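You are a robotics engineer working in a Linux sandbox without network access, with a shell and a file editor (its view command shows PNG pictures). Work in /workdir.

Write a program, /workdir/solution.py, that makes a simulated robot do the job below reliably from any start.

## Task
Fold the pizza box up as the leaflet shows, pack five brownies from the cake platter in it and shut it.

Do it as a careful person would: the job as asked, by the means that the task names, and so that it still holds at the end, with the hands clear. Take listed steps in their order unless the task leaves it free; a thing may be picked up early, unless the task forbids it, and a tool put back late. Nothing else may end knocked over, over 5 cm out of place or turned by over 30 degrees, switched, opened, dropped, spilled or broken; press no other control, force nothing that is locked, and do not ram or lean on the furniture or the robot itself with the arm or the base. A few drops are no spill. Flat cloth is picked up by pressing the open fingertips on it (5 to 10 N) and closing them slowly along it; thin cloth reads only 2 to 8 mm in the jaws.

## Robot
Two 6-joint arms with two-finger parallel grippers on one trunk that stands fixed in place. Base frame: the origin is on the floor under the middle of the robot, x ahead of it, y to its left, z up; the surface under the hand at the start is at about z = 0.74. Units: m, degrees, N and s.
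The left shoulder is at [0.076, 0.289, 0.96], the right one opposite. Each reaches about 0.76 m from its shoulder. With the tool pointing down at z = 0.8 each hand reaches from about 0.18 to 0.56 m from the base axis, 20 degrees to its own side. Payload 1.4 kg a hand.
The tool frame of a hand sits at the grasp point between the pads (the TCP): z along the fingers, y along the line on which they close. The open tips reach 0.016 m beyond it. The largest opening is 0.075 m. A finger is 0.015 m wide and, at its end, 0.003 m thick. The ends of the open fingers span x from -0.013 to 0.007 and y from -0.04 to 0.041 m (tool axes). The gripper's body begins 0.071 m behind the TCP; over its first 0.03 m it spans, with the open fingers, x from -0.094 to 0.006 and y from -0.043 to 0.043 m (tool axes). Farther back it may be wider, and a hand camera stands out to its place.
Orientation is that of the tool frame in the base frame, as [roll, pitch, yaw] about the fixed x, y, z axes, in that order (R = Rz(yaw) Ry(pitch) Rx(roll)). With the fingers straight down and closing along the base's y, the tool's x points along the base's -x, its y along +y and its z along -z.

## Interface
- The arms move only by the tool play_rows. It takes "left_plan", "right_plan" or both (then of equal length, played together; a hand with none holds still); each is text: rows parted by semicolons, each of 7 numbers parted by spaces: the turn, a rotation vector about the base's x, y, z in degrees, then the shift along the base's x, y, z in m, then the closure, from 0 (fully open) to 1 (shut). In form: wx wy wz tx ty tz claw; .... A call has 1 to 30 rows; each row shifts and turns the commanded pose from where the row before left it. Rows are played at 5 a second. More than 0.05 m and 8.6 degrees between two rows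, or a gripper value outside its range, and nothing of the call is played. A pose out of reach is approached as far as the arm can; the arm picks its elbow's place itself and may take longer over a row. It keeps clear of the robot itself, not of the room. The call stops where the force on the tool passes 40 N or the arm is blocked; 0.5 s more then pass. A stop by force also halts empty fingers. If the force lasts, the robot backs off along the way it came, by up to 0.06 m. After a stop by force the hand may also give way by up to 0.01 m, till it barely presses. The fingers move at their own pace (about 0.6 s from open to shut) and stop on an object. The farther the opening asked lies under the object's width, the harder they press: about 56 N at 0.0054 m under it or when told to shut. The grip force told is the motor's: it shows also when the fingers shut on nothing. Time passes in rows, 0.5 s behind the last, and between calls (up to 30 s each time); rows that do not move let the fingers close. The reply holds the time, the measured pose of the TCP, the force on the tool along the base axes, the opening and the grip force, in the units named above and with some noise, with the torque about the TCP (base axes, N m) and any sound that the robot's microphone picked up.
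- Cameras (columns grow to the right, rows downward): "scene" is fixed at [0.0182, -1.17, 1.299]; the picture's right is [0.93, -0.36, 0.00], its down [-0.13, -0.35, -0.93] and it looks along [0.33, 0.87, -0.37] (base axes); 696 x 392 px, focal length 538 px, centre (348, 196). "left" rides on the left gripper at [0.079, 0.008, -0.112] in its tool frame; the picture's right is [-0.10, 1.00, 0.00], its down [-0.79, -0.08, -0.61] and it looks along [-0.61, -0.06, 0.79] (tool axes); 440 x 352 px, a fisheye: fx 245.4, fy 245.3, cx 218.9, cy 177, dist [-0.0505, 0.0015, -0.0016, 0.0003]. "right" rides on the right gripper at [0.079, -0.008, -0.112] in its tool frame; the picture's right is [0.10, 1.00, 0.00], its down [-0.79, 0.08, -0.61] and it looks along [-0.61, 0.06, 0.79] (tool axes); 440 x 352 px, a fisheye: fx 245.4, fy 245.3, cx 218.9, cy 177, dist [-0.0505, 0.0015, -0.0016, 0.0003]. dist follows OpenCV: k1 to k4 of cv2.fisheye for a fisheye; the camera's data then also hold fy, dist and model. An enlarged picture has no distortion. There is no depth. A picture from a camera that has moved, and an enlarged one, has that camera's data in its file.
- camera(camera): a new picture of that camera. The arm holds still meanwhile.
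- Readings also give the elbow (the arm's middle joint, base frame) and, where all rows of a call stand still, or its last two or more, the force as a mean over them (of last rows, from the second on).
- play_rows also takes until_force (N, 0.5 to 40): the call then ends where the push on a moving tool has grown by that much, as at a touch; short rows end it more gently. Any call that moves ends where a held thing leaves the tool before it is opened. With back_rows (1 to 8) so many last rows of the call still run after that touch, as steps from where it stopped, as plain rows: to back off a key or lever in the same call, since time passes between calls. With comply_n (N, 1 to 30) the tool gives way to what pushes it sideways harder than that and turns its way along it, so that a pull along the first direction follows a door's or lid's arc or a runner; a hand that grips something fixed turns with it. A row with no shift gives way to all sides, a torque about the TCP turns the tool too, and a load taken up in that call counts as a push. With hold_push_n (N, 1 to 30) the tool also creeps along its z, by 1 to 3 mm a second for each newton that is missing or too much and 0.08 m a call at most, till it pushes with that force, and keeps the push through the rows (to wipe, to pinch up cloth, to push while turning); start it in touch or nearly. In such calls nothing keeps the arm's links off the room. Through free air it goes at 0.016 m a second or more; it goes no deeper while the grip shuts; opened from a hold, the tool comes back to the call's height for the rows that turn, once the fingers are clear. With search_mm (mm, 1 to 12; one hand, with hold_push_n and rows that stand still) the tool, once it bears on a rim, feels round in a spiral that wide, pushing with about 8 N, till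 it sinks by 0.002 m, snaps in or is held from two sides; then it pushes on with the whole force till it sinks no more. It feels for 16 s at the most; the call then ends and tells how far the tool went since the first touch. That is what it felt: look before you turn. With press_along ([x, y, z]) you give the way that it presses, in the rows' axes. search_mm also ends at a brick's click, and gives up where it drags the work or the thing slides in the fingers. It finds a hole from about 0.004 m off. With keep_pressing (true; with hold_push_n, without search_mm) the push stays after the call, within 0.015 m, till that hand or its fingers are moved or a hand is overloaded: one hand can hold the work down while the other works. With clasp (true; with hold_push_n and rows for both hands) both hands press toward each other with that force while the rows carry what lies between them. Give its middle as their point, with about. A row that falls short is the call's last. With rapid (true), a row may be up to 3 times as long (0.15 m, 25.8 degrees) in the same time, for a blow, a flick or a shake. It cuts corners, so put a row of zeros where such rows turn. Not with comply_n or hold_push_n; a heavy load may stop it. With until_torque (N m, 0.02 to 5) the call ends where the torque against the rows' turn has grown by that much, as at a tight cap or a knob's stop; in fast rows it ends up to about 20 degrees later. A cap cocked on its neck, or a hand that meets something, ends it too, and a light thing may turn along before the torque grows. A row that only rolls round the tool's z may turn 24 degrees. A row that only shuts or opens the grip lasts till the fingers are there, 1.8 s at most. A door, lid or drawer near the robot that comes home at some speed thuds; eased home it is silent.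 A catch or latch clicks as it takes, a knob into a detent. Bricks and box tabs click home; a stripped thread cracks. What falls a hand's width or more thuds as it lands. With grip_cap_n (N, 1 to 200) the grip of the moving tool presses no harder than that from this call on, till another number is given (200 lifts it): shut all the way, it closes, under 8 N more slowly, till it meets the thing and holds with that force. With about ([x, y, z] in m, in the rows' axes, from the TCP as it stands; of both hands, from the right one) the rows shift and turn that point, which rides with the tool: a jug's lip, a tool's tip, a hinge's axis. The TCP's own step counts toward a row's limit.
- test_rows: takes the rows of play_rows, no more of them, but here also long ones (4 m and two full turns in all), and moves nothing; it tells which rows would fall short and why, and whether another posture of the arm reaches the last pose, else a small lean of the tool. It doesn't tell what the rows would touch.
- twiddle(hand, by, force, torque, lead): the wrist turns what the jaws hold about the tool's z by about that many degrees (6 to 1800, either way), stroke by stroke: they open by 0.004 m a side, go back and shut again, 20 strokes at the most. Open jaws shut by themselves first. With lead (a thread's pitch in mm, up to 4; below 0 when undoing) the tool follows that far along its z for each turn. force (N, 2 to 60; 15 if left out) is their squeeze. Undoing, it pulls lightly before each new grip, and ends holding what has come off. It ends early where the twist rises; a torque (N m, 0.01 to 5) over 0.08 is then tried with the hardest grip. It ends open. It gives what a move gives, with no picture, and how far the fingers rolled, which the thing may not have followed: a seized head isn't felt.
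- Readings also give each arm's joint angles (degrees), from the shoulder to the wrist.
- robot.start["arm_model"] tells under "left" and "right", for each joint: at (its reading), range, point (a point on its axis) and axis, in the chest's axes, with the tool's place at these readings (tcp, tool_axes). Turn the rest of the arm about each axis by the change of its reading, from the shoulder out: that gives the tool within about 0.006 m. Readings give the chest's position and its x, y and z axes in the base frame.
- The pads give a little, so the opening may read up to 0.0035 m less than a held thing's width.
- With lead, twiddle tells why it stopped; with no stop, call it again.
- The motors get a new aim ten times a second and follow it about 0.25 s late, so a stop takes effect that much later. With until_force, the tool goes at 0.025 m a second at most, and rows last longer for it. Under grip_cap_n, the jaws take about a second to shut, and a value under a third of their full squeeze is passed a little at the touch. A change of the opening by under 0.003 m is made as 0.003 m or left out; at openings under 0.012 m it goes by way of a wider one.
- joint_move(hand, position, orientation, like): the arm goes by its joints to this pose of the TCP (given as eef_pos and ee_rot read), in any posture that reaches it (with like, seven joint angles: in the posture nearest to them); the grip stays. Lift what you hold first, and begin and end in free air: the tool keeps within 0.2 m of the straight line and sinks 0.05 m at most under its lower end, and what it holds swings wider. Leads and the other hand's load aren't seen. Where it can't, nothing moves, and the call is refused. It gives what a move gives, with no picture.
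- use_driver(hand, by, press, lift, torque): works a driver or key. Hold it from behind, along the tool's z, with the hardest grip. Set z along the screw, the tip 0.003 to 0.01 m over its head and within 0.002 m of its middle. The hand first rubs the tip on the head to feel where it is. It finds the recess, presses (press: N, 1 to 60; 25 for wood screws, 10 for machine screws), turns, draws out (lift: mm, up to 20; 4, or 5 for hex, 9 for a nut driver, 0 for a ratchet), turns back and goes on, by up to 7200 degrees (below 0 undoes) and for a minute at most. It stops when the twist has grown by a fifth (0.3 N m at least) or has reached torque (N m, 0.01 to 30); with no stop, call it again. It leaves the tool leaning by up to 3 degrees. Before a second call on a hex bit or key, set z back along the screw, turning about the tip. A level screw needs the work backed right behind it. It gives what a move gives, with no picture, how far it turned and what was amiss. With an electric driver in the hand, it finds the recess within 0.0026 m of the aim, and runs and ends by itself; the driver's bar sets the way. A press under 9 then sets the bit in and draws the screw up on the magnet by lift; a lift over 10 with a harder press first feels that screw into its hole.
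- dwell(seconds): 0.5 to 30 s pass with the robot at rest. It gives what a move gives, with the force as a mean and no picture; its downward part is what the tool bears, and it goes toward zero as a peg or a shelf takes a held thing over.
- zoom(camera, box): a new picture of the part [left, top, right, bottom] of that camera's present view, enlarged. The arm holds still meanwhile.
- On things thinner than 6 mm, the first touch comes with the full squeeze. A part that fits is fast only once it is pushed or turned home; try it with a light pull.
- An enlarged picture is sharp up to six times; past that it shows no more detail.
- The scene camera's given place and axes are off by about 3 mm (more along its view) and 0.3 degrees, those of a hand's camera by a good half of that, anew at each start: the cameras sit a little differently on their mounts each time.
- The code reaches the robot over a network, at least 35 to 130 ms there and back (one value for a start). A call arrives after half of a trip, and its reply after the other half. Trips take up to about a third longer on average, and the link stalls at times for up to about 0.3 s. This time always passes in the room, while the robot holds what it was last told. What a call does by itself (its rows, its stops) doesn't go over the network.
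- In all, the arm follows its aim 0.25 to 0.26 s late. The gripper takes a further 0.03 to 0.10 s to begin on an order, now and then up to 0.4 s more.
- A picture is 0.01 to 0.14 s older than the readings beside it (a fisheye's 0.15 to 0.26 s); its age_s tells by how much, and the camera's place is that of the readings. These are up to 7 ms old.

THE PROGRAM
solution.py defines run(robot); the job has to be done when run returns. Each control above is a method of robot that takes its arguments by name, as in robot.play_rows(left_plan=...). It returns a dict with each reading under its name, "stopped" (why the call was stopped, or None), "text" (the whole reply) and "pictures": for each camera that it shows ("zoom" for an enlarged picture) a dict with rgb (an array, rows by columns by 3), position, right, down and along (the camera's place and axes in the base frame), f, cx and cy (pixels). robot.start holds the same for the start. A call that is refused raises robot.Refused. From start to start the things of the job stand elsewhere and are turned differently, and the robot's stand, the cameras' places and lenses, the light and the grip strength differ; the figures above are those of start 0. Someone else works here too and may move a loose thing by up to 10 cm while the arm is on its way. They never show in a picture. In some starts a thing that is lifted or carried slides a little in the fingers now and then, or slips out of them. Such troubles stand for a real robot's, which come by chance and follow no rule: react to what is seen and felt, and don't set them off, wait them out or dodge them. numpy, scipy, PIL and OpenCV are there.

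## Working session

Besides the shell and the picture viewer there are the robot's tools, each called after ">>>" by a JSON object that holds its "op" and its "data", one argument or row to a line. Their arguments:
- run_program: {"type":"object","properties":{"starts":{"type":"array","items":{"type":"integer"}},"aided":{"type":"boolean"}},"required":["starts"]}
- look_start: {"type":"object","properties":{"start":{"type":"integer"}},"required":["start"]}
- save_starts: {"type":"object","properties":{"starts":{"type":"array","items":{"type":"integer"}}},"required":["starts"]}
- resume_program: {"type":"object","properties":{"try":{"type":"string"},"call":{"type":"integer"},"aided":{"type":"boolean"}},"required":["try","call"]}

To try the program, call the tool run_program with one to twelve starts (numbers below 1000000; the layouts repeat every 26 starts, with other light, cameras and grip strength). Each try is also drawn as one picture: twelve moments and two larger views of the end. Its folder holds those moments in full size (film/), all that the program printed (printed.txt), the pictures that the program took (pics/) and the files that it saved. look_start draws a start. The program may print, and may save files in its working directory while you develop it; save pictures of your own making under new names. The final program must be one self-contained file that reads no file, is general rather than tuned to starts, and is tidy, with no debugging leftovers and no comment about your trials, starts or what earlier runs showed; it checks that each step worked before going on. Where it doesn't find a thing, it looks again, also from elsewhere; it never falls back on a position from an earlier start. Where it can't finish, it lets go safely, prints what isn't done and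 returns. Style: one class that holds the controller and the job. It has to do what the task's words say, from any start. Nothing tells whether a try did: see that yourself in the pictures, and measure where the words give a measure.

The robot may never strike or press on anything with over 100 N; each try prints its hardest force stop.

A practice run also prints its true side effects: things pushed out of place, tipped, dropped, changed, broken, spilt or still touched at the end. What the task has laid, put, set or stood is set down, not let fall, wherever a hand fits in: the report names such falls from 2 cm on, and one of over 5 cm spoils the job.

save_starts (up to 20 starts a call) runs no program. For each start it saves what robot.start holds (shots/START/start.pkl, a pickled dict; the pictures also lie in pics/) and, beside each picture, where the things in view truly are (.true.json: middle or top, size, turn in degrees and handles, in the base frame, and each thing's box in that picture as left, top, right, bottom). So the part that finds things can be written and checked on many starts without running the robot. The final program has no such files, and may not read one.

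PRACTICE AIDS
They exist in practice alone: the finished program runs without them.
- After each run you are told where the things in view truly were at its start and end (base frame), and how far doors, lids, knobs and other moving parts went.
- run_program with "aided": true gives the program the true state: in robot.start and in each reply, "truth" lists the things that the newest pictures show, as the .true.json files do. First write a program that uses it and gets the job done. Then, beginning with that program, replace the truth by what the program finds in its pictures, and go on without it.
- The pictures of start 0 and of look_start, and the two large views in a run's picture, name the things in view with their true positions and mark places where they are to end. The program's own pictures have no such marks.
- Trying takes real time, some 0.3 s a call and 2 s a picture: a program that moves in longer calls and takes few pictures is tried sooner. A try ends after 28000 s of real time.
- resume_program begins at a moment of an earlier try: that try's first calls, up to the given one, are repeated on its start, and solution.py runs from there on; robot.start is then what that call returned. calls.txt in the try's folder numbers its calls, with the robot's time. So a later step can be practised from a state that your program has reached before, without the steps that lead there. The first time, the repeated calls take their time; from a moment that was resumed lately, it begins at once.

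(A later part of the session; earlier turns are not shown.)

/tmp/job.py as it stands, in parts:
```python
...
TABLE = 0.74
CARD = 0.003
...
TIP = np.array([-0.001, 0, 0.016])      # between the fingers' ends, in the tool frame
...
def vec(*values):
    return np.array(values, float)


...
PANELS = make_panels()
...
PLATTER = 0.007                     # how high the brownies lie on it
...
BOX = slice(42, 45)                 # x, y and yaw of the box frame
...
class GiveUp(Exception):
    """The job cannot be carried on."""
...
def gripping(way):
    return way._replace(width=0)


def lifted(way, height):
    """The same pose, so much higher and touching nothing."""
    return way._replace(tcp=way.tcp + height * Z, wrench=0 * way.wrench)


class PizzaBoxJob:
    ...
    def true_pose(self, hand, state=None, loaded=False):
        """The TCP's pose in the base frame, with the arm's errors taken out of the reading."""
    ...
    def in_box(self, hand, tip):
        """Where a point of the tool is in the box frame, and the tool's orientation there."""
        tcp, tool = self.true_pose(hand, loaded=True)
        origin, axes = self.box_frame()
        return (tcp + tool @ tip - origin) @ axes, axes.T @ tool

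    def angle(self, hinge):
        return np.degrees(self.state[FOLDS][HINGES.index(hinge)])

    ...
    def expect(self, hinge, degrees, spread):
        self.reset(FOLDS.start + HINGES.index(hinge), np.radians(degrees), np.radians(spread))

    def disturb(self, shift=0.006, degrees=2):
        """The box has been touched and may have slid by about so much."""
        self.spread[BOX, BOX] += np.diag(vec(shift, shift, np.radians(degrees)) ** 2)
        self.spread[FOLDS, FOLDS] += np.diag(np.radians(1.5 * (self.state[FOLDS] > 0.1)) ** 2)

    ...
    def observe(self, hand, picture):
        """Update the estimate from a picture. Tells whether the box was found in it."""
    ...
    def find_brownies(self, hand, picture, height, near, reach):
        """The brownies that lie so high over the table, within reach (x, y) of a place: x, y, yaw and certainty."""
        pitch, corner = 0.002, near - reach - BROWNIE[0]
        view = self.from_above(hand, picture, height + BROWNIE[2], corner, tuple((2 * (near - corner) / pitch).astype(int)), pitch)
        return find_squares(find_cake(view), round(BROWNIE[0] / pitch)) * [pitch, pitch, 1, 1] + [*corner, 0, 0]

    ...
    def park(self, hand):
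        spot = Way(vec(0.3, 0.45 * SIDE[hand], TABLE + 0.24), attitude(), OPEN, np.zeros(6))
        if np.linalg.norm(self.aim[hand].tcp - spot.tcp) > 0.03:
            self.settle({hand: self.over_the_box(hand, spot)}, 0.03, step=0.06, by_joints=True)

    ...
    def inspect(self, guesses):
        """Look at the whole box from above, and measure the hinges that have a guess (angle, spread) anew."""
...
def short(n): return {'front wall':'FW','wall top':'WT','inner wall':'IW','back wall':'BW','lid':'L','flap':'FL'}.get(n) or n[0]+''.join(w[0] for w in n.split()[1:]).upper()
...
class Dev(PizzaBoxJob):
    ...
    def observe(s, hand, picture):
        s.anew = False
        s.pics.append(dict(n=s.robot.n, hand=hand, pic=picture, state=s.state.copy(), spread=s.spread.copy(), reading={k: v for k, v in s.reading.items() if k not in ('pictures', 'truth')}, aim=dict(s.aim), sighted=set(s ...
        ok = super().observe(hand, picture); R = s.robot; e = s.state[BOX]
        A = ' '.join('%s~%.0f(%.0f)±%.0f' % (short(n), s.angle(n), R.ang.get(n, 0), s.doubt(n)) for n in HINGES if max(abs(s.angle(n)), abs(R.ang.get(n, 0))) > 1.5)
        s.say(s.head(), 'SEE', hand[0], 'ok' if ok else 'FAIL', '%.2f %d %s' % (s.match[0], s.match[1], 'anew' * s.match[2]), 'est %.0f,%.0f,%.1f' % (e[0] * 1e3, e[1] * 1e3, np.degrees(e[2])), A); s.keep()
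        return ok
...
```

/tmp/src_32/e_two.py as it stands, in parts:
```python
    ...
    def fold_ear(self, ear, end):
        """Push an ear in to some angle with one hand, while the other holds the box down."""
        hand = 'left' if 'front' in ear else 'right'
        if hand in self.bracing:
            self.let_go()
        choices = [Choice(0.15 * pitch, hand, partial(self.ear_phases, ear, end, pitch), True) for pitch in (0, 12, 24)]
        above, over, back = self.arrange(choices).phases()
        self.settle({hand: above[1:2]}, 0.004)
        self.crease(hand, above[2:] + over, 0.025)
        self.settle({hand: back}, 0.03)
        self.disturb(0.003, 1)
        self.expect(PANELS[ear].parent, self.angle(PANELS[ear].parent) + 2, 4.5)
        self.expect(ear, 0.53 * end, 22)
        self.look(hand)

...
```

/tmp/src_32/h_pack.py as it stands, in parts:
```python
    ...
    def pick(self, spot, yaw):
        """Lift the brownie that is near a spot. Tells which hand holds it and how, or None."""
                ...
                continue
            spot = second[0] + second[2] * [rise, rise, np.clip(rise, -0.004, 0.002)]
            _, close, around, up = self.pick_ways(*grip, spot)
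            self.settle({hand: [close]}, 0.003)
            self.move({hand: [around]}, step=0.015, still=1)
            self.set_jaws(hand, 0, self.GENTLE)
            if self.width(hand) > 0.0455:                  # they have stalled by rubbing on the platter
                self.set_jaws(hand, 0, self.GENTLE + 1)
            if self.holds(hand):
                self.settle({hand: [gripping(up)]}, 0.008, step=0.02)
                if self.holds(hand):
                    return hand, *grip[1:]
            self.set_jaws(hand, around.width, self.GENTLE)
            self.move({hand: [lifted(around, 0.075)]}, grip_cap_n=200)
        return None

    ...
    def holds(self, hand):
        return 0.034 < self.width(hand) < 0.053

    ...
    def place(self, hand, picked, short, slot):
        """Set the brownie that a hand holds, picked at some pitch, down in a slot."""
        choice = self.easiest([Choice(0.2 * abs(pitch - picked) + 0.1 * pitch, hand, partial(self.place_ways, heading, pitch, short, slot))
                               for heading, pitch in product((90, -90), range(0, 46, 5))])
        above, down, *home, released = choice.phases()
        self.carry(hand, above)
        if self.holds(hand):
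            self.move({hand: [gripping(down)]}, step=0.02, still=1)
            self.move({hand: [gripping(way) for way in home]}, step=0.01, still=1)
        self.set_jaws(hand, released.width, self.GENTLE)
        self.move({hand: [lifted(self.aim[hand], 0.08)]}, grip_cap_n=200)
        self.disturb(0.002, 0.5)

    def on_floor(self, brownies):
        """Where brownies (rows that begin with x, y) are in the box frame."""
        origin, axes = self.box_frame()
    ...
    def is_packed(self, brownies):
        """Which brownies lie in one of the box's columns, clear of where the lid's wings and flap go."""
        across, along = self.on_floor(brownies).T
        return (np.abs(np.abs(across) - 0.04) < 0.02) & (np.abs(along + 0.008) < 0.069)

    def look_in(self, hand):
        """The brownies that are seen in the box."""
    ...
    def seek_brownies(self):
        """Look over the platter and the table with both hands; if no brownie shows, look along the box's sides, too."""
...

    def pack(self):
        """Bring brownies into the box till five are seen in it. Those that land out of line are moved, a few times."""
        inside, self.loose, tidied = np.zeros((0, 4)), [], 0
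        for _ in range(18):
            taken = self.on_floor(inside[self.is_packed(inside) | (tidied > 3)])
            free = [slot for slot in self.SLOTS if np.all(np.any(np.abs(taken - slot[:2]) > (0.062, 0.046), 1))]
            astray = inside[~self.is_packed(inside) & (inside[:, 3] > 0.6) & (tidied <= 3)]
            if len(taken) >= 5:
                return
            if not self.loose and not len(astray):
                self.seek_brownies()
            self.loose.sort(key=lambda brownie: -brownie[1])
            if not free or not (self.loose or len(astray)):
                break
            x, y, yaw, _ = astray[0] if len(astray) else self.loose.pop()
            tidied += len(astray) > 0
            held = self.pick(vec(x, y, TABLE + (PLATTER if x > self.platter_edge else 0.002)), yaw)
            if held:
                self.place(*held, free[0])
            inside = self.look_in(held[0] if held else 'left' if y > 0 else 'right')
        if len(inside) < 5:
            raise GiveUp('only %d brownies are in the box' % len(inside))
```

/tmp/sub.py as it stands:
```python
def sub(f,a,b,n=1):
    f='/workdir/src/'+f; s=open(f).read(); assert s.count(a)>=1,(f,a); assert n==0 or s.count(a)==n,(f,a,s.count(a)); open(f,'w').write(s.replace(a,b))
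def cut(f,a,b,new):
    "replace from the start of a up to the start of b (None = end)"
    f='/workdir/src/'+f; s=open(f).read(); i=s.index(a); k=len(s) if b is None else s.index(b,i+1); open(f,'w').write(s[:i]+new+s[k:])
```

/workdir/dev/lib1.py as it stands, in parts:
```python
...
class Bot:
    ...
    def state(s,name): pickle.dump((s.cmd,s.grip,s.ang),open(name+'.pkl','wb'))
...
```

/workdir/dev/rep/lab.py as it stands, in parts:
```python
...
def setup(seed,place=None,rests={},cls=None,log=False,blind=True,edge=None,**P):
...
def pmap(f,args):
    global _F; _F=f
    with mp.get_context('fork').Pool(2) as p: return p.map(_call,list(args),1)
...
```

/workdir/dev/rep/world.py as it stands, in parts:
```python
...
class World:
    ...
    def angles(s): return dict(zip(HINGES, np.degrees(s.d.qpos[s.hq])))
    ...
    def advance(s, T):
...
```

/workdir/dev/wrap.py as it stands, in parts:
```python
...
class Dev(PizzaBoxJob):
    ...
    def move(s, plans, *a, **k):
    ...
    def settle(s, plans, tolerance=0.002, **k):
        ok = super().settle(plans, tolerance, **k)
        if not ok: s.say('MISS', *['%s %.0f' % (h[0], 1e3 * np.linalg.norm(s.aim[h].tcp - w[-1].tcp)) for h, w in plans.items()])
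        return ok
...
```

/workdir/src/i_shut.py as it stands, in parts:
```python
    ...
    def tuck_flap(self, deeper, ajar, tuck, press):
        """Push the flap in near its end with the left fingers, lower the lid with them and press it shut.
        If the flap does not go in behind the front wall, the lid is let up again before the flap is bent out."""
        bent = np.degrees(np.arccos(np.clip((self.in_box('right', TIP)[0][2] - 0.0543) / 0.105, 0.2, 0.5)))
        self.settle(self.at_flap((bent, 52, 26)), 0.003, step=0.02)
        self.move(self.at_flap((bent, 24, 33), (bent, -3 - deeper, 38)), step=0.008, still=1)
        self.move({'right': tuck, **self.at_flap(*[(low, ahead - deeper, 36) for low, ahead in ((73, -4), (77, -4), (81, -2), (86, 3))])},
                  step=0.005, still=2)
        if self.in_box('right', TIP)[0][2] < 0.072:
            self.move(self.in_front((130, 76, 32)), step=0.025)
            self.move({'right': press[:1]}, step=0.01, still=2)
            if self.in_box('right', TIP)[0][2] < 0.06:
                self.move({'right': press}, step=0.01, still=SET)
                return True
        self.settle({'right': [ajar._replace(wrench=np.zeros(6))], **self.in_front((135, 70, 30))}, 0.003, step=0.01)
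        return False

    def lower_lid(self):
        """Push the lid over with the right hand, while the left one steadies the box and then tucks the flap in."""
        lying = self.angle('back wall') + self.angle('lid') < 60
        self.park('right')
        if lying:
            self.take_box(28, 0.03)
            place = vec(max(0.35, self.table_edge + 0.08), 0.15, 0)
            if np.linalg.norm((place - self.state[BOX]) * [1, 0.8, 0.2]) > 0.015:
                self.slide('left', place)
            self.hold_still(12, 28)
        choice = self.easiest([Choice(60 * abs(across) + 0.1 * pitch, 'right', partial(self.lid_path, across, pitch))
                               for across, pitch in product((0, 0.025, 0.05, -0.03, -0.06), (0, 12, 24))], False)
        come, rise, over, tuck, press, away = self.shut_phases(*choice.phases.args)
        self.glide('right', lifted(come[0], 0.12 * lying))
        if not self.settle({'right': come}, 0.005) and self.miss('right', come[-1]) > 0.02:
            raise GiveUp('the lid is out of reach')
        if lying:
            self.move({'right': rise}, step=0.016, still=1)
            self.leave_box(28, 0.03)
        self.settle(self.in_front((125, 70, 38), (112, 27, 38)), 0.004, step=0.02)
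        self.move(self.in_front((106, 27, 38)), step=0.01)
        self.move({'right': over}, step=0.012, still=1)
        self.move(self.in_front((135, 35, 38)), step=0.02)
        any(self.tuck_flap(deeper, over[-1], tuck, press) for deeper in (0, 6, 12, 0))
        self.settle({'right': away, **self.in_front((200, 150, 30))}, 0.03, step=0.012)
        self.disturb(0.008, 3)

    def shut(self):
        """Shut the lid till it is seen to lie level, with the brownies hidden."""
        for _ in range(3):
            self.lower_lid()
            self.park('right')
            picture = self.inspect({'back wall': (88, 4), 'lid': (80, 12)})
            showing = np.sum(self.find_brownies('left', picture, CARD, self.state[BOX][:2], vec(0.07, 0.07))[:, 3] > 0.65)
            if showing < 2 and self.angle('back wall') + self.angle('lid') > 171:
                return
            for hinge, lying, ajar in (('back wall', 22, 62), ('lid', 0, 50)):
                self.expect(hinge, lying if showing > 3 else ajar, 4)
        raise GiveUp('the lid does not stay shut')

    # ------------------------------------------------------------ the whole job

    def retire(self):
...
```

```bash
cd /workdir; cat > /tmp/p3.py <<'EOF'
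exec(open('/tmp/sub.py').read())
sub('e_two.py','''        self.settle({hand: back}, 0.03)
        self.disturb(0.003, 1)
        self.expect(PANELS[ear].parent, self.angle(PANELS[ear].parent) + 2, 4.5)
        self.expect(ear, 0.53 * end, 22)
''','''        jammed = np.linalg.norm(self.true_pose(hand)[0] - over[-1].tcp) > 0.035
        self.settle({hand: [lifted(self.aim[hand]._replace(tcp=self.true_pose(hand)[0]), 0.08)] if jammed else back}, 0.03)
        self.disturb(*((0.015, 6) if jammed else (0.003, 1)))
        self.expect(PANELS[ear].parent, self.angle(PANELS[ear].parent) + 2, 4.5)
        self.expect(ear, *((30, 25) if jammed else (0.53 * end, 24)))
''')
sub('h_pack.py','''        """Set the brownie that a hand holds, picked at some pitch, down in a slot."""''','''        """Set the brownie that a hand holds, picked at some pitch, down in a slot. Tells whether it was held till then."""''')
sub('h_pack.py','''        if self.holds(hand):
            self.move({hand: [gripping(down)]}, step=0.02, still=1)
''','''        if self.holds(hand):
            self.move({hand: [gripping(down)]}, step=0.02, still=1)
        held = self.holds(hand)
        if held:
''')
sub('h_pack.py','''        self.disturb(0.002, 0.5)

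    def on_floor''','''        self.disturb(0.002, 0.5)
        return held

    def on_floor''')
cut('h_pack.py','    def pack(self):',None,'''    def pack(self):
        """Bring brownies into the box till five are seen in it. One that has slipped in or lies out of line is set down anew."""
        inside, slipped, self.loose, tidied = np.zeros((0, 4)), np.zeros(0, bool), [], 0
        for _ in range(18):
            settled = self.is_packed(inside) & ~slipped | (tidied > 3)
            taken, astray = self.on_floor(inside[settled]), inside[~settled & (inside[:, 3] > 0.6)]
            free = [slot for slot in self.SLOTS if np.all(np.any(np.abs(taken - slot[:2]) > (0.062, 0.046), 1))]
            if len(taken) >= 5:
                return
            if not self.loose and not len(astray):
                self.seek_brownies()
            self.loose.sort(key=lambda brownie: -brownie[1])
            if not free or not (self.loose or len(astray)):
                break
            x, y, yaw, _ = astray[0] if len(astray) else self.loose.pop()
            tidied += len(astray) > 0
            held = self.pick(vec(x, y, TABLE + (PLATTER if x > self.platter_edge else 0.002)), yaw)
            lost = bool(held) and not self.place(*held, free[0])
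            inside = self.look_in(held[0] if held else 'left' if y > 0 else 'right')
            slipped = lost & (np.linalg.norm(self.on_floor(inside)[:, None] - taken, axis=-1).min(1, initial=1) > 0.025)
        if len(inside) < 5:
            raise GiveUp('only %d brownies are in the box' % len(inside))
''')
EOF
python3 /tmp/p3.py; cat dev/wrap.py | sed -n 1,200p | grep -n "def main" -A32 | cut -c1-200; grep -n "def go" -A10 dev/wrap.py | cut -c1-200; grep -h "crease.*[BF]E=" runs/101_start*/log.txt | grep -E "FE=1[0-9][0-9]" | sed -E 's/.*crease:[0-9]+ //; s/ w0.0 g[0-9]+//' | head -8
```

```text
101:def main(robot, steps, resume=None, cls=None, retire=False):
102-    j = (cls or Dev)(robot, resume)
103-    try: steps(j)
104-    except GiveUp as e: print('GIVEUP', e); j.say('GIVEUP', e)
105-    except Exception: print(traceback.format_exc()[-700:]); j.say(traceback.format_exc())
106-    if retire:
107-        try: j.mark('stop'); j.retire()
108-        except Exception: print(traceback.format_exc()[-700:]); j.say(traceback.format_exc())
109-    j.mark('end'); pickle.dump(j.robot.trace, open('trace.pkl', 'wb')); pickle.dump(j.snaps, open('snaps.pkl', 'wb')); pickle.dump([{**p, 'aim': {h: tuple(w) for h, w in p['aim'].items()}} for p i
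93:    def go(s, last=99):
94-        s.stage = getattr(s, 'stage', 0)
95-        for name, step in s.steps()[s.stage:last]:
96-            step(); s.stage += 1; s.mark('stage%d' % s.stage)
97-            if s.stage == 1: s.say('EDGES table %.3f platter %.3f loose' % (s.table_edge, s.platter_edge), np.array(s.loose) * [1e3, 1e3, 1, 10])
98-            pickle.dump(s.snaps, open('snaps.pkl', 'wb'))
99-    def mark(s, tag):
100-        R = s.robot; m = 'MARK %s #%d t%.0f ' % (tag, R.n, R.t) + ' '.join('%s=%.0f' % (short(n), v) for n, v in R.ang.items() if abs(v) > 1.5); s.say(m); START >= 0 and print(m if tag in ('stop',
101-def main(robot, steps, resume=None, cls=None, retire=False):
102-    j = (cls or Dev)(robot, resume)
103-    try: steps(j)
B378,21,0.0 fFE=138 fS=86 |l 63,69,39 F-2,2,1 
nFE=134 FW=-0 |l -56,70,32 F0,2,0 
B369,-3,0.0 fFE=133 fS=85 |l 61,69,36 F-2,2,-0 
B369,-3,0.0 nFE=140 nS=92 |l -62,71,32 F-1,1,0 
fFE=131 fS=81 |l 63,72,38 F-1,2,-0 
nFE=129 nS=90 |l -58,74,37 F0,2,1 
fFE=132 |l 62,71,37 F-1,2,-1 
nFE=132 nS=90 |l -61,73,34 F-1,2,-0 
```

```bash
cd /workdir; cat > /tmp/p4.py <<'EOF'
exec(open('/tmp/sub.py').read())
sub('i_shut.py',"if self.in_box('right', TIP)[0][2] < 0.06:","if 0.042 < self.in_box('right', TIP)[0][2] < 0.06:")
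sub('i_shut.py',"        any(self.tuck_flap(","        tucked = any(self.tuck_flap(")
sub('i_shut.py',"""        self.disturb(0.008, 3)
""","""        self.disturb(0.008, 3)
        return tucked
""")
sub('i_shut.py','''and then tucks the flap in."""''','''and then tucks the flap in.
        Tells whether the lid was felt to go down."""''')
cut('i_shut.py','    def shut(self):','    # ------------------------------------------------------------ the whole job','''    def shut(self):
        """Shut the lid till it is felt and seen to lie level, with the brownies hidden."""
        sprung = {'back wall': (54, 4), 'lid': (48, 4)}
        for _ in range(3):
            tucked = self.lower_lid()
            self.park('right')
            picture = self.inspect({'back wall': (88, 4), 'lid': (80, 12)} if tucked else sprung)
            showing = np.sum(self.find_brownies('left', picture, CARD, self.state[BOX][:2], vec(0.07, 0.07))[:, 3] > 0.65)
            if tucked and showing < 2 and self.angle('back wall') + self.angle('lid') > 171:
                return
            for hinge, guess in sprung.items():
                self.expect(hinge, *guess)
        raise GiveUp('the lid does not stay shut')

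''')
EOF
python3 /tmp/p4.py; dev/mk.sh /tmp/e.py
cat > /tmp/l9.py <<'EOF'
exec(open('/tmp/l8.py').read().split("def f(")[0])
class L2(L):
    def tuck_flap(s,deeper,*a):
        s.k=getattr(s,'k',0)+1
        return super().tuck_flap(-22 if s.k<=4 else deeper,*a)
def f(seed,dy,dz,dr,mu=1.1):
    j=setup(seed,(.35,.12,0),dict(fS=(92,91),nS=(92,91),fFE=(85,90),nFE=(85,90),fBE=(102,102),nBE=(102,102),FW=(90,90),WT=(90,90),IW=(90,90),BW=(39,39),fW=(93,93),nW=(93,93),FL=(78,78)),cls=L2,log='/tmp/rep/r%d.txt'%seed,mu_pad=mu)
    w=j.w; j.DY=dy/1e3; j.dz=dz/1e3; j.dr=dr
    for i in range(5):
        a=w.m.jnt_qposadr[w.m.body('b%d'%i).jntadr[0]]; w.d.qpos[a:a+7]=.35+j.SLOTS[i][0],.12+j.SLOTS[i][2],.7535,1,0,0,0
    w.advance(.3); t=time.time()
    try:
        j.lower_lid(); j.park('right'); j.observe('left',None); j.expect('back wall',54,4); j.expect('lid',48,4); ok=j.lower_lid(); j.park('right'); w.advance(3)
    except Exception: return traceback.format_exc()[-600:]
    return '%d %s tries %d L0 %.0f '%(seed,ok,j.tries,j.L0)+' '.join('%s%.0f'%(short(n),a) for n,a in j.w.angles().items() if short(n) in ('BW','L','FL','fW','nW','nBE','fBE'))+' t%.0f real%.0f'%(j.w.t,time.time()-t)+str((w.place()*[1e3,1e3,1]).round())
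for r in pmap(f,[(1,0,0,0),(4,0,0,0)]): print(r)
EOF
python3 /tmp/l9.py; cut -c1-140 /tmp/rep/r1.txt | sed -n 19,60p
```

```text
1 False tries 8 L0 70 BW44 L72 FL80 fBE113 fW101 nBE113 nW101 t157 real19[306.  88.  -5.]
4 False tries 8 L0 72 BW57 L60 FL80 fBE109 fW104 nBE110 nW103 t160 real21[353. 193. -10.]
#17 t34 tuck_flap:1869 L=70 |l 0,127,108 w0.0 g42 F1,-1,1 
#18 t36 tuck_flap:1870 BW=88 L=72 FL=80 |l 0,96,95 w0.0 g42 F0,1,2 
#19 t40 tuck_flap:1871 BW=91 L=77 FL=83 |r -1,5,82 w0.0 g42 F-1,-2,7 |l 1,116,63 w0.0 g42 F-1,-1,1 
#20 t42 tuck_flap:1879 BW=88 L=74 FL=82 |r -1,-3,94 w0.0 g42 F0,2,3 |l -1,135,69 w0.0 g42 F0,-1,-1 
#21 t43 tuck_flap:1869  |l -2,129,98 w0.0 g42 F-1,0,0 
#22 t45 tuck_flap:1870  |l -2,97,88 w0.0 g42 F0,1,1 
#23 t48 tuck_flap:1871 BW=91 L=77 |r -2,1,81 w0.0 g42 F-1,-3,7 |l 1,117,62 w0.0 g42 F-0,-1,-2 
#24 t50 tuck_flap:1879 BW=88 L=74 |r -2,-4,93 w0.0 g42 F-1,1,1 |l -1,135,69 w0.0 g42 F-2,3,-2 
#25 t52 tuck_flap:1879 FL=80 |r -1,-5,93 w0.0 g42 F1,-2,2 |l 0,135,70 w0.0 g42 F2,-2,-1 
#26 t53 tuck_flap:1869  |l -0,130,96 w0.0 g42 F3,-1,0 
#27 t55 tuck_flap:1870  |l -1,99,87 w0.0 g42 F1,3,2 
#28 t58 tuck_flap:1871 IW=90 BW=91 L=77 FL=82 |r -1,1,82 w0.0 g42 F0,-1,8 |l 1,117,62 w0.0 g42 F0,2,-1 
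#29 t60 tuck_flap:1879 BW=88 L=74 |r -2,-5,92 w0.0 g42 F-0,2,1 |l -1,135,69 w0.0 g42 F-1,1,1 
#30 t61 tuck_flap:1879 FL=80 |r -1,-5,93 w0.0 g42 F-1,0,1 |l 0,135,70 w0.0 g42 F1,1,0 
#31 t63 tuck_flap:1879 L=73 |r -3,-6,94 w0.0 g42 F-4,-1,0 |l 0,135,70 w0.0 g42 F-1,1,-1 
#32 t64 tuck_flap:1869  |l -2,130,97 w0.0 g42 F-1,2,0 
#33 t66 tuck_flap:1870 FL=81 |l -1,97,88 w0.0 g42 F-2,-0,3 
#34 t69 tuck_flap:1871 BW=91 L=77 FL=83 |r -1,2,82 w0.0 g42 F-1,1,9 |l 2,117,62 w0.0 g42 F2,1,-0 
#35 t71 tuck_flap:1879 BW=88 L=74 FL=82 |r -0,-5,93 w0.0 g42 F1,-0,1 |l -2,134,70 w0.0 g42 F-2,-1,1 
#36 t72 tuck_flap:1879  |r -1,-6,92 w0.0 g42 F0,-1,-1 |l -1,134,70 w0.0 g42 F-1,-2,-2 
#37 t77 lower_lid:1907 BW=84 L=56 FL=79 |r 0,3,179 w0.0 g42 F0,-1,-3 |l -1,200,151 w0.0 g42 F-2,-1,1 
#38 t81 park:864 L=55 |r -48,-600,224 w75.0 g0 F1,0,-1 
#38 t81 f:13  SEE
#39 t82 park:864  |l 4,202,232 w0.0 g42 F-1,1,-1  left hand out of reach, approached as far as the arm can: row 2 (row 2: joint 4 at its lim
#40 t84 park:864 fBE=101 nBE=101 |l -47,300,223 w75.0 g0 F1,1,-0 
#41 t87 lower_lid:1896 BW=57 L=51 |r -1,-167,174 w0.0 g42 F-1,2,2 
#42 t88 lower_lid:1897  |r 1,-130,167 w0.0 g42 F-0,1,-1 
#43 t92 lower_lid:1902 BW=55 L=49 |l 2,113,26 w0.0 g42 F1,1,2 
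#44 t93 lower_lid:1903  |l 4,107,28 w0.0 g42 F-0,-1,-1 
#45 t97 lower_lid:1904 B352,163,0.4 tilt26 IW=92 BW=71 L=57 fBE=161 fW=97 nBE=162 nW=97 |r -1,42,205 w0.0 g42 F-4,-8,17 
#46 t98 lower_lid:1905 fBE=157 fW=101 nBE=153 nW=102 |l 5,123,23 w0.0 g42 F-1,2,0 in row 1 the force on the right hand passed its limit (19 
#47 t100 tuck_flap:1869 B332,220,-14.8 tilt10 BW=72 fBE=153 fW=105 nW=104 |l 23,169,92 w0.0 g42 F2,6,-9 
#48 t102 tuck_flap:1869 B317,151,-2.7 BW=61 L=55 fBE=109 fW=101 nBE=108 nW=101 |l -21,75,148 w0.0 g42 F-0,2,-2 
#49 t103 tuck_flap:1869  |l -14,108,126 w0.0 g42 F-1,-0,-3 
MISS l 16
#50 t105 tuck_flap:1870 fW=100 nW=100 |l -3,65,112 w0.0 g42 F-1,0,-0  left hand out of reach, approached as far as the arm can: row 8 (row 8
#51 t106 tuck_flap:1871 BW=60 |r -1,37,197 w0.0 g42 F0,-2,1 |l -2,65,112 w0.0 g42 F1,-0,-0  left hand out of reach, approached as far as the
#52 t107 tuck_flap:1879 BW=54 L=64 FL=95 fBE=112 nBE=111 |r -1,35,178 w0.0 g42 F0,2,6 |l -3,65,111 w0.0 g42 F0,-1,-0  left hand out of reach
#53 t108 tuck_flap:1879 BW=55 fBE=125 nBE=125 |r 3,40,174 w0.0 g42 F-4,3,14 |l -0,132,74 w0.0 g42 F-0,-3,-1 
#54 t109 tuck_flap:1879 FL=93 fBE=127 nBE=127 |r 3,41,176 w0.0 g42 F-1,2,2 |l 2,133,74 w0.0 g42 F5,-0,-1 in row 1 the force on the right han
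MISS r 88 l 5
#55 t111 tuck_flap:1869  |l -1,118,123 w0.0 g42 F-1,-1,0 
```

```bash
cd /workdir; cat > /tmp/p5.py <<'EOF'
exec(open('/tmp/sub.py').read())
sub('e_two.py','(0.53 * end, 24)','(0.53 * end, 22)')
sub('i_shut.py','for deeper in (0, 6, 12, 0))','for deeper in (0, 6, 12, 3, 9))')
cut('i_shut.py','    def shut(self):','    # ------------------------------------------------------------ the whole job','''    def shut(self):
        """Shut the lid till it is felt and seen to lie level, with the brownies hidden."""
        for _ in range(2):
            if not self.lower_lid():
                raise GiveUp('the flap does not go in')
            self.park('right')
            picture = self.inspect({'back wall': (88, 4), 'lid': (80, 12)})
            showing = np.sum(self.find_brownies('left', picture, CARD, self.state[BOX][:2], vec(0.07, 0.07))[:, 3] > 0.65)
            if showing > 3:
                break
            if showing < 2 and self.angle('back wall') + self.angle('lid') > 171:
                return
        raise GiveUp('the lid does not stay shut')

''')
EOF
python3 /tmp/p5.py; dev/mk.sh /tmp/e.py; python3 /tmp/l6.py
```

```text
FW90 WT88 IW92 BW89 L91 FL89 fS91 fFE90 fBE89 fW95 nS91 nFE90 nBE89 nW95 t453 real52
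FW90 WT88 IW92 BW89 L91 FL88 fS91 fFE90 fBE92 fW95 nS91 nFE90 nBE91 nW94 t407 real45
```

>>> {"op": "run_program", "data": {
  "starts": [88,91,93,95,96,98,30,42,45,47,48,50],
  "aided": true
}}

```text
start 88: the program ran to its end; ended at 890 s after 430 calls; force stops 2, the hardest at 48 N; side effects: none; picture: runs/102_start88/film.png
truly, at the start (base frame, m): pizza box middle [0.449, 0.012, 0.741], turned -172.0 degrees; brownie middle [0.664, 0.083, 0.757], turned -92.0 degrees; pizza box inside top [0.45, 0.01, 0.743], turned -172.0 degrees; brownie middle [0.666, 0.16, 0.757], turned -87.0 degrees; brownie middle [0.666, -0.072, 0.757], turned -88.0 degrees; brownie middle [0.665, -0.15, 0.757], turned -87.0 degrees; brownie middle [0.665, 0.005, 0.757], turned -91.0 degrees; pizza box right back ear middle [0.347, -0.131, 0.741], turned to 0.0 degrees (shut 90.0, open 0.0); pizza box right side middle [0.328, -0.006, 0.741], turned to 0.0 degrees (shut 90.0, open 0.0); pizza box right front ear middle [0.31, 0.12, 0.741], turned to -0.0 degrees (shut 90.0, open 0.0); pizza box back wall middle [0.467, -0.114, 0.741], turned to -0.0 degrees (shut 90.0, open 0.0); pizza box wall top middle [0.427, 0.166, 0.741], turned to -0.0 degrees (shut 90.0, open 0.0); pizza box right lid wing middle [0.374, -0.255, 0.741], turned to 0.0 degrees (shut 90.0, open 0.0); pizza box inner wall middle [0.423, 0.194, 0.741], turned to 0.0 degrees (shut 90.0, open 0.0); pizza box front wall middle [0.431, 0.138, 0.741], turned to -0.0 degrees (shut 90.0, open 0.0); pizza box lid middle [0.485, -0.235, 0.741], turned to 0.0 degrees (shut 90.0, open 0.0)
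truly, at the end (base frame, m): pizza box wall top middle [0.369, 0.24, 0.793], turned to 83.6 degrees (shut 90.0, open 0.0); pizza box front wall middle [0.369, 0.244, 0.767], turned to 89.5 degrees (shut 90.0, open 0.0); pizza box inner wall middle [0.369, 0.237, 0.768], turned to 95.5 degrees (shut 90.0, open 0.0); pizza box lid middle [0.368, 0.136, 0.789], turned to 93.3 degrees (shut 90.0, open 0.0); pizza box right side middle [0.271, 0.143, 0.767], turned to 90.3 degrees (shut 90.0, open 0.0); pizza box right lid wing middle [0.276, 0.14, 0.769], turned to 91.0 degrees (shut 90.0, open 0.0); pizza box left side middle [0.464, 0.14, 0.767], turned to 90.5 degrees (shut 90.0, open 0.0)
truly, parts that move: pizza box right back ear turns from 90 (shut) to 0 (open) degrees: 0 at the start, -77.3 to 172 on the way, 102.8 at the end; pizza box right side turns from 90 (shut) to 0 (open) degrees: 0 at the start, 0 to 160.6 on the way, 90.3 at the end; pizza box right front ear turns from 90 (shut) to 0 (open) degrees: -0 at the start, -77.4 to 134.5 on the way, 89.6 at the end; pizza box back wall turns from 90 (shut) to 0 (open) degrees: -0 at the start, -0.8 to 25.2 on the way, 25 at the end; pizza box wall top turns from 90 (shut) to 0 (open) degrees: -0 at the start, -0.3 to 88.6 on the way, 83.6 at the end; pizza box right lid wing turns from 90 (shut) to 0 (open) degrees: 0 at the start, 0 to 155.5 on the way, 91 at the end; pizza box inner wall turns from 90 (shut) to 0 (open) degrees: 0 at the start, 0 to 138.4 on the way, 95.5 at the end; pizza box front wall turns from 90 (shut) to 0 (open) degrees: -0 at the start, -0.1 to 90.8 on the way, 89.5 at the end
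stage1 #17 t23; stage2 #114 t223; stage3 #132 t262; stage4 #165 t333; roll #199 t418; stage5 #211 t448; stage6 #291 t653; stage7 #399 t823; stage8 #428 t886; MARK stop #428 t886 nBE=103 nS=90 nFE=90 BW=25 WT=84 nW=91 IW=96 FW=90 L=93 FL=87 fFE=90 fS=90 fW=93 fBE=103; MARK end #430 t890 nBE=103 nS=90 nFE=90 BW=25 WT=84 nW=91 IW=96 FW=90 L=93 FL=87 fFE=90 fS=90 fW=93 fBE=103;

start 91: the program ran to its end; ended at 889 s after 427 calls; force stops 1, the hardest at 43 N; side effects: none; picture: runs/102_start91/film.png
truly, at the start (base frame, m): pizza box middle [0.476, -0.11, 0.741], turned 174.0 degrees; brownie middle [0.716, -0.172, 0.757], turned -88.0 degrees; pizza box inside top [0.475, -0.112, 0.743], turned 174.0 degrees; brownie middle [0.714, -0.017, 0.757], turned -92.0 degrees; brownie middle [0.715, -0.25, 0.757], turned -87.0 degrees; brownie middle [0.716, 0.06, 0.757], turned -87.0 degrees; brownie middle [0.715, -0.095, 0.757], turned -91.0 degrees; pizza box right front ear middle [0.367, 0.029, 0.741], turned to -0.0 degrees (shut 90.0, open 0.0); pizza box right back ear middle [0.342, -0.224, 0.741], turned to 0.0 degrees (shut 90.0, open 0.0); pizza box inner wall middle [0.494, 0.074, 0.741], turned to 0.0 degrees (shut 90.0, open 0.0); pizza box wall top middle [0.491, 0.045, 0.741], turned to -0.0 degrees (shut 90.0, open 0.0); pizza box right side middle [0.354, -0.098, 0.741], turned to 0.0 degrees (shut 90.0, open 0.0); pizza box front wall middle [0.488, 0.017, 0.741], turned to -0.0 degrees (shut 90.0, open 0.0); pizza box right lid wing middle [0.339, -0.351, 0.741], turned to 0.0 degrees (shut 90.0, open 0.0); pizza box back wall middle [0.463, -0.237, 0.741], turned to -0.0 degrees (shut 90.0, open 0.0); pizza box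 lid middle [0.451, -0.358, 0.741], turned to 0.0 degrees (shut 90.0, open 0.0)
truly, at the end (base frame, m): pizza box wall top middle [0.422, 0.241, 0.793], turned to 83.3 degrees (shut 90.0, open 0.0); pizza box front wall middle [0.422, 0.244, 0.767], turned to 89.5 degrees (shut 90.0, open 0.0); pizza box inner wall middle [0.422, 0.237, 0.768], turned to 95.9 degrees (shut 90.0, open 0.0); pizza box lid flap middle [0.421, 0.233, 0.766], turned to 86.7 degrees (shut 90.0, open 0.0); pizza box right side middle [0.323, 0.144, 0.767], turned to 90.1 degrees (shut 90.0, open 0.0); pizza box right lid wing middle [0.328, 0.141, 0.769], turned to 91.9 degrees (shut 90.0, open 0.0); pizza box lid middle [0.419, 0.136, 0.79], turned to 93.2 degrees (shut 90.0, open 0.0); pizza box left side middle [0.516, 0.14, 0.767], turned to 90.5 degrees (shut 90.0, open 0.0)
truly, parts that move: pizza box right front ear turns from 90 (shut) to 0 (open) degrees: -0 at the start, -77.9 to 132.2 on the way, 89.6 at the end; pizza box right back ear turns from 90 (shut) to 0 (open) degrees: 0 at the start, -77.8 to 172 on the way, 96.8 at the end; pizza box inner wall turns from 90 (shut) to 0 (open) degrees: 0 at the start, 0 to 138.4 on the way, 95.9 at the end; pizza box wall top turns from 90 (shut) to 0 (open) degrees: -0 at the start, -0.2 to 88.8 on the way, 83.3 at the end; pizza box right side turns from 90 (shut) to 0 (open) degrees: 0 at the start, 0 to 160.8 on the way, 90.1 at the end; pizza box front wall turns from 90 (shut) to 0 (open) degrees: -0 at the start, -0.1 to 90.6 on the way, 89.5 at the end; pizza box right lid wing turns from 90 (shut) to 0 (open) degrees: 0 at the start, 0 to 156.4 on the way, 91.9 at the end; pizza box back wall turns from 90 (shut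) to 0 (open) degrees: -0 at the start, -0.6 to 21.6 on the way, 21.5 at the end
stage1 #17 t22; stage2 #103 t199; stage3 #122 t241; stage4 #156 t316; roll #191 t402; stage5 #209 t442; stage6 #290 t648; stage7 #398 t823; stage8 #425 t885; MARK stop #425 t885 nFE=90 nBE=97 IW=96 WT=83 nS=90 FW=90 nW=92 BW=22 L=93 FL=87 fFE=90 fW=93 fBE=103 fS=90; MARK end #427 t889 nFE=90 nBE=97 IW=96 WT=83 nS=90 FW=90 nW=92 BW=22 L=93 FL=87 fFE=90 fW=93 fBE=103 fS=90;

start 93: the program ran to its end; ended at 855 s after 417 calls; force stops 4, the hardest at 46 N; side effects: brownie broken; picture: runs/102_start93/film.png
truly, at the start (base frame, m): pizza box middle [0.395, 0.103, 0.741], turned 157.0 degrees; brownie middle [0.615, 0.005, 0.757], turned -91.0 degrees; pizza box inside top [0.394, 0.101, 0.743], turned 157.0 degrees; brownie middle [0.616, 0.16, 0.757], turned -87.0 degrees; brownie middle [0.614, 0.083, 0.757], turned -92.0 degrees; brownie middle [0.616, -0.072, 0.757], turned -88.0 degrees; brownie middle [0.615, -0.15, 0.757], turned -87.0 degrees; pizza box lid middle [0.299, -0.127, 0.741], turned to -0.0 degrees (shut 90.0, open 0.0); pizza box right side middle [0.282, 0.15, 0.741], turned to 0.0 degrees (shut 90.0, open 0.0); pizza box right front ear middle [0.331, 0.268, 0.741], turned to -0.0 degrees (shut 90.0, open 0.0); pizza box left lid wing middle [0.402, -0.173, 0.741], turned to 0.0 degrees (shut 90.0, open 0.0); pizza box lid flap middle [0.254, -0.236, 0.741], turned to 0.0 degrees (shut 90.0, open 0.0); pizza box right lid wing middle [0.194, -0.088, 0.741], turned to 0.0 degrees (shut 90.0, open 0.0); pizza box back wall middle [0.346, -0.015, 0.741], turned to -0.0 degrees (shut 90.0, open 0.0); pizza box right back ear middle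 [0.233, 0.033, 0.741], turned to 0.0 degrees (shut 90.0, open 0.0); pizza box front wall middle [0.443, 0.221, 0.741], turned to -0.0 degrees (shut 90.0, open 0.0)
truly, at the end (base frame, m): pizza box wall top middle [0.358, 0.242, 0.793], turned to 83.9 degrees (shut 90.0, open 0.0); pizza box front wall middle [0.358, 0.245, 0.767], turned to 89.5 degrees (shut 90.0, open 0.0); pizza box inner wall middle [0.358, 0.238, 0.768], turned to 95.2 degrees (shut 90.0, open 0.0); pizza box lid flap middle [0.357, 0.234, 0.765], turned to 86.1 degrees (shut 90.0, open 0.0); pizza box lid middle [0.354, 0.137, 0.789], turned to 93.8 degrees (shut 90.0, open 0.0); pizza box right side middle [0.258, 0.147, 0.767], turned to 90.1 degrees (shut 90.0, open 0.0); pizza box right lid wing middle [0.263, 0.143, 0.769], turned to 92.7 degrees (shut 90.0, open 0.0); pizza box left side middle [0.45, 0.14, 0.767], turned to 90.3 degrees (shut 90.0, open 0.0)
truly, parts that move: pizza box lid turns from 90 (shut) to 0 (open) degrees: -0 at the start, -2 to 93.8 on the way, 93.8 at the end; pizza box right side turns from 90 (shut) to 0 (open) degrees: 0 at the start, 0 to 160.5 on the way, 90.1 at the end; pizza box right front ear turns from 90 (shut) to 0 (open) degrees: -0 at the start, -77.1 to 132.1 on the way, 89.6 at the end; pizza box left lid wing turns from 90 (shut) to 0 (open) degrees: 0 at the start, 0 to 158.5 on the way, 93.1 at the end; pizza box lid flap turns from 90 (shut) to 0 (open) degrees: 0 at the start, -25.6 to 133.7 on the way, 86.1 at the end; pizza box right lid wing turns from 90 (shut) to 0 (open) degrees: 0 at the start, 0 to 157.8 on the way, 92.7 at the end; pizza box back wall turns from 90 (shut) to 0 (open) degrees: -0 at the start, -1.8 to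 24.5 on the way, 24.5 at the end; pizza box right back ear turns from 90 (shut) to 0 (open) degrees: 0 at the start, -77.1 to 172 on the way, 102.5 at the end
stage1 #17 t23; stage2 #95 t181; stage3 #113 t220; stage4 #149 t295; roll #190 t395; stage5 #208 t424; stage6 #287 t629; stage7 #389 t791; stage8 #415 t852; MARK stop #415 t852 L=94 nS=90 nFE=90 fW=93 FL=86 nW=93 BW=24 nBE=102 FW=90 WT=84 IW=95 fS=90 fBE=103 fFE=90; MARK end #417 t855 L=94 nS=90 nFE=90 fW=93 FL=86 nW=93 BW=24 nBE=102 FW=90 WT=84 IW=95 fS=90 fBE=103 fFE=90;

start 95: the program ran to its end; ended at 893 s after 445 calls; force stops 4, the hardest at 54 N; side effects: none; picture: runs/102_start95/film.png
truly, at the start (base frame, m): pizza box middle [0.391, -0.064, 0.741], turned -167.0 degrees; brownie middle [0.615, -0.2, 0.757], turned -87.0 degrees; pizza box inside top [0.392, -0.065, 0.743], turned -167.0 degrees; brownie middle [0.616, 0.11, 0.757], turned -87.0 degrees; brownie middle [0.614, 0.033, 0.757], turned -92.0 degrees; brownie middle [0.615, -0.045, 0.757], turned -91.0 degrees; brownie middle [0.616, -0.122, 0.757], turned -88.0 degrees; pizza box right back ear middle [0.301, -0.215, 0.741], turned to 0.0 degrees (shut 90.0, open 0.0); pizza box back wall middle [0.42, -0.188, 0.741], turned to -0.0 degrees (shut 90.0, open 0.0); pizza box right side middle [0.272, -0.091, 0.741], turned to 0.0 degrees (shut 90.0, open 0.0); pizza box right lid wing middle [0.339, -0.335, 0.741], turned to 0.0 degrees (shut 90.0, open 0.0); pizza box inner wall middle [0.35, 0.116, 0.741], turned to 0.0 degrees (shut 90.0, open 0.0); pizza box wall top middle [0.356, 0.088, 0.741], turned to -0.0 degrees (shut 90.0, open 0.0); pizza box lid middle [0.447, -0.307, 0.741], turned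 to 0.0 degrees (shut 90.0, open 0.0); pizza box front wall middle [0.363, 0.06, 0.741], turned to -0.0 degrees (shut 90.0, open 0.0); pizza box right front ear middle [0.244, 0.033, 0.741], turned to -0.0 degrees (shut 90.0, open 0.0)
truly, at the end (base frame, m): pizza box wall top middle [0.345, 0.255, 0.793], turned to 87.5 degrees (shut 90.0, open 0.0); pizza box front wall middle [0.345, 0.258, 0.767], turned to 89.4 degrees (shut 90.0, open 0.0); pizza box inner wall middle [0.345, 0.251, 0.768], turned to 91.7 degrees (shut 90.0, open 0.0); pizza box lid flap middle [0.344, 0.247, 0.765], turned to 86.7 degrees (shut 90.0, open 0.0); pizza box lid middle [0.343, 0.15, 0.789], turned to 93.3 degrees (shut 90.0, open 0.0); pizza box right side middle [0.247, 0.158, 0.767], turned to 89.7 degrees (shut 90.0, open 0.0); pizza box right lid wing middle [0.252, 0.154, 0.769], turned to 92.0 degrees (shut 90.0, open 0.0); pizza box left side middle [0.44, 0.155, 0.767], turned to 90.4 degrees (shut 90.0, open 0.0)
truly, parts that move: pizza box right back ear turns from 90 (shut) to 0 (open) degrees: 0 at the start, -77.6 to 172 on the way, 102.2 at the end; pizza box back wall turns from 90 (shut) to 0 (open) degrees: -0 at the start, -0.3 to 88.5 on the way, 88.5 at the end; pizza box right side turns from 90 (shut) to 0 (open) degrees: 0 at the start, 0 to 160.7 on the way, 89.7 at the end; pizza box right lid wing turns from 90 (shut) to 0 (open) degrees: 0 at the start, 0 to 156.1 on the way, 92 at the end; pizza box inner wall turns from 90 (shut) to 0 (open) degrees: 0 at the start, 0 to 139.5 on the way, 91.7 at the end; pizza box wall top turns from 90 (shut) to 0 (open) degrees: -0 at the start, -0.3 to 90 on the way, 87.5 at the end; pizza box lid turns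 from 90 (shut) to 0 (open) degrees: 0 at the start, -2.2 to 93.3 on the way, 93.3 at the end; pizza box front wall turns from 90 (shut) to 0 (open) degrees: -0 at the start, -0.1 to 90.7 on the way, 89.4 at the end
stage1 #17 t22; stage2 #120 t232; stage3 #137 t268; stage4 #172 t342; roll #213 t434; stage5 #228 t458; stage6 #309 t664; stage7 #417 t830; stage8 #443 t889; MARK stop #443 t889 nBE=102 BW=88 nS=90 nW=92 IW=92 WT=88 L=93 FW=89 nFE=90 FL=87 fFE=90 fS=90 fW=93 fBE=103; MARK end #445 t892 nBE=102 BW=88 nS=90 nW=92 IW=92 WT=88 L=93 FW=89 nFE=90 FL=87 fFE=90 fS=90 fW=93 fBE=103;

start 96: the program ran to its end; ended at 868 s after 431 calls; force stops 2, the hardest at 47 N; side effects: none; picture: runs/102_start96/film.png
truly, at the start (base frame, m): pizza box middle [0.406, 0.026, 0.741], turned 170.0 degrees; brownie middle [0.61, -0.141, 0.757], turned -87.0 degrees; pizza box inside top [0.406, 0.024, 0.743], turned 170.0 degrees; brownie middle [0.61, 0.014, 0.757], turned -91.0 degrees; brownie middle [0.611, 0.169, 0.757], turned -87.0 degrees; brownie middle [0.609, 0.092, 0.757], turned -92.0 degrees; brownie middle [0.611, -0.063, 0.757], turned -88.0 degrees; pizza box right back ear middle [0.265, -0.079, 0.741], turned to 0.0 degrees (shut 90.0, open 0.0); pizza box back wall middle [0.385, -0.1, 0.741], turned to -0.0 degrees (shut 90.0, open 0.0); pizza box right lid wing middle [0.253, -0.205, 0.741], turned to 0.0 degrees (shut 90.0, open 0.0); pizza box lid middle [0.364, -0.22, 0.741], turned to 0.0 degrees (shut 90.0, open 0.0); pizza box right front ear middle [0.307, 0.172, 0.741], turned to -0.0 degrees (shut 90.0, open 0.0); pizza box right side middle [0.286, 0.046, 0.741], turned to 0.0 degrees (shut 90.0, open 0.0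); pizza box front wall middle [0.428, 0.151, 0.741], turned to -0.0 degrees (shut 90.0, open 0.0); pizza box wall top middle [0.433, 0.18, 0.741], turned to -0.0 degrees (shut 90.0, open 0.0); pizza box inner wall middle [0.437, 0.208, 0.741], turned to 0.0 degrees (shut 90.0, open 0.0)
truly, at the end (base frame, m): pizza box wall top middle [0.364, 0.239, 0.793], turned to 87.2 degrees (shut 90.0, open 0.0); pizza box front wall middle [0.364, 0.242, 0.767], turned to 89.4 degrees (shut 90.0, open 0.0); pizza box inner wall middle [0.364, 0.235, 0.768], turned to 92.0 degrees (shut 90.0, open 0.0); pizza box lid flap middle [0.364, 0.231, 0.765], turned to 86.3 degrees (shut 90.0, open 0.0); pizza box lid middle [0.359, 0.134, 0.789], turned to 93.6 degrees (shut 90.0, open 0.0); pizza box right side middle [0.263, 0.145, 0.767], turned to 90.0 degrees (shut 90.0, open 0.0); pizza box right lid wing middle [0.268, 0.141, 0.769], turned to 91.3 degrees (shut 90.0, open 0.0); pizza box left side middle [0.456, 0.136, 0.767], turned to 90.4 degrees (shut 90.0, open 0.0)
truly, parts that move: pizza box right back ear turns from 90 (shut) to 0 (open) degrees: 0 at the start, -78.1 to 172 on the way, 102.4 at the end; pizza box back wall turns from 90 (shut) to 0 (open) degrees: -0 at the start, -0.2 to 22 on the way, 22 at the end; pizza box right lid wing turns from 90 (shut) to 0 (open) degrees: 0 at the start, 0 to 155.9 on the way, 91.3 at the end; pizza box lid turns from 90 (shut) to 0 (open) degrees: 0 at the start, -1.9 to 93.7 on the way, 93.6 at the end; pizza box right front ear turns from 90 (shut) to 0 (open) degrees: -0 at the start, -78.2 to 130.6 on the way, 89.6 at the end; pizza box right side turns from 90 (shut) to 0 (open) degrees: 0 at the start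, 0 to 160.8 on the way, 90 at the end; pizza box front wall turns from 90 (shut) to 0 (open) degrees: -0 at the start, -0.1 to 91.1 on the way, 89.4 at the end; pizza box wall top turns from 90 (shut) to 0 (open) degrees: -0 at the start, -0.1 to 89.9 on the way, 87.2 at the end
stage1 #17 t23; stage2 #106 t196; stage3 #125 t236; stage4 #161 t311; roll #199 t400; stage5 #217 t438; stage6 #297 t642; stage7 #402 t804; stage8 #429 t864; MARK stop #429 t864 nBE=102 BW=22 nW=91 L=94 nFE=90 nS=90 FW=89 WT=87 IW=92 FL=86 fFE=90 fS=90 fW=93 fBE=102; MARK end #431 t868 nBE=102 BW=22 nW=91 L=94 nFE=90 nS=90 FW=89 WT=87 IW=92 FL=86 fFE=90 fS=90 fW=93 fBE=102;

start 98: the program ran to its end; ended at 923 s after 460 calls; force stops 6, the hardest at 48 N; side effects: brownie broken; picture: runs/102_start98/film.png
truly, at the start (base frame, m): pizza box middle [0.376, 0.053, 0.741], turned -179.0 degrees; brownie middle [0.615, -0.15, 0.757], turned -87.0 degrees; pizza box inside top [0.376, 0.051, 0.743], turned -179.0 degrees; brownie middle [0.616, 0.16, 0.757], turned -87.0 degrees; brownie middle [0.616, -0.072, 0.757], turned -88.0 degrees; brownie middle [0.614, 0.083, 0.757], turned -92.0 degrees; brownie middle [0.615, 0.005, 0.757], turned -91.0 degrees; pizza box right front ear middle [0.251, 0.178, 0.741], turned to -0.0 degrees (shut 90.0, open 0.0); pizza box front wall middle [0.373, 0.18, 0.741], turned to -0.0 degrees (shut 90.0, open 0.0); pizza box wall top middle [0.373, 0.209, 0.741], turned to -0.0 degrees (shut 90.0, open 0.0); pizza box inner wall middle [0.372, 0.237, 0.741], turned to 0.0 degrees (shut 90.0, open 0.0); pizza box right side middle [0.254, 0.05, 0.741], turned to 0.0 degrees (shut 90.0, open 0.0); pizza box lid flap middle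 [0.382, -0.314, 0.741], turned to 0.0 degrees (shut 90.0, open 0.0); pizza box left front ear middle [0.495, 0.182, 0.741], turned to -0.0 degrees (shut 90.0, open 0.0); pizza box left side middle [0.498, 0.055, 0.741], turned to 0.0 degrees (shut 90.0, open 0.0); pizza box right back ear middle [0.256, -0.076, 0.741], turned to 0.0 degrees (shut 90.0, open 0.0)
truly, at the end (base frame, m): pizza box middle [0.345, 0.142, 0.741], turned 177.0 degrees; pizza box wall top middle [0.35, 0.24, 0.793], turned to 86.6 degrees (shut 90.0, open 0.0); pizza box front wall middle [0.35, 0.243, 0.767], turned to 89.4 degrees (shut 90.0, open 0.0); pizza box inner wall middle [0.35, 0.236, 0.768], turned to 92.5 degrees (shut 90.0, open 0.0); pizza box lid flap middle [0.35, 0.232, 0.765], turned to 86.8 degrees (shut 90.0, open 0.0); pizza box lid middle [0.345, 0.135, 0.789], turned to 93.2 degrees (shut 90.0, open 0.0); pizza box right side middle [0.249, 0.146, 0.767], turned to 89.9 degrees (shut 90.0, open 0.0); pizza box right lid wing middle [0.254, 0.143, 0.769], turned to 93.1 degrees (shut 90.0, open 0.0); pizza box left side middle [0.442, 0.137, 0.767], turned to 90.4 degrees (shut 90.0, open 0.0)
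truly, parts that move: pizza box right front ear turns from 90 (shut) to 0 (open) degrees: -0 at the start, -77.7 to 133.1 on the way, 89.6 at the end; pizza box front wall turns from 90 (shut) to 0 (open) degrees: -0 at the start, -0.1 to 90.7 on the way, 89.4 at the end; pizza box wall top turns from 90 (shut) to 0 (open) degrees: -0 at the start, -0.3 to 90.4 on the way, 86.6 at the end; pizza box inner wall turns from 90 (shut) to 0 (open) degrees: 0 at the start, 0 to 139.4 on the way, 92.5 at the end; pizza box right side turns from 90 (shut) to 0 (open) degrees: 0 at the start, 0 to 160.7 on the way, 89.9 at the end; pizza box lid flap turns from 90 (shut) to 0 (open) degrees: 0 at the start, -25.4 to 135 on the way, 86.8 at the end; pizza box left front ear turns from 90 (shut) to 0 (open) degrees: -0 at the start, -61.3 to 131.1 on the way, 89.6 at the end; pizza box left side turns from 90 (shut) to 0 (open) degrees: 0 at the start, 0 to 157.4 on the way, 90.4 at the end
stage1 #17 t22; stage2 #107 t211; stage3 #126 t250; stage4 #160 t323; roll #200 t414; stage5 #227 t470; stage6 #308 t669; stage7 #430 t857; stage8 #458 t919; MARK stop #458 t919 nFE=90 FW=89 WT=87 IW=92 nS=90 FL=87 fFE=90 fS=90 nBE=102 nW=93 BW=89 fBE=103 L=93 fW=93; MARK end #460 t923 nFE=90 FW=89 WT=87 IW=92 nS=90 FL=87 fFE=90 fS=90 nBE=102 nW=93 BW=89 fBE=103 L=93 fW=93;

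start 30: the program ran to its end; ended at 987 s after 494 calls; force stops 7, the hardest at 52 N; side effects: none; picture: runs/102_start30/film.png
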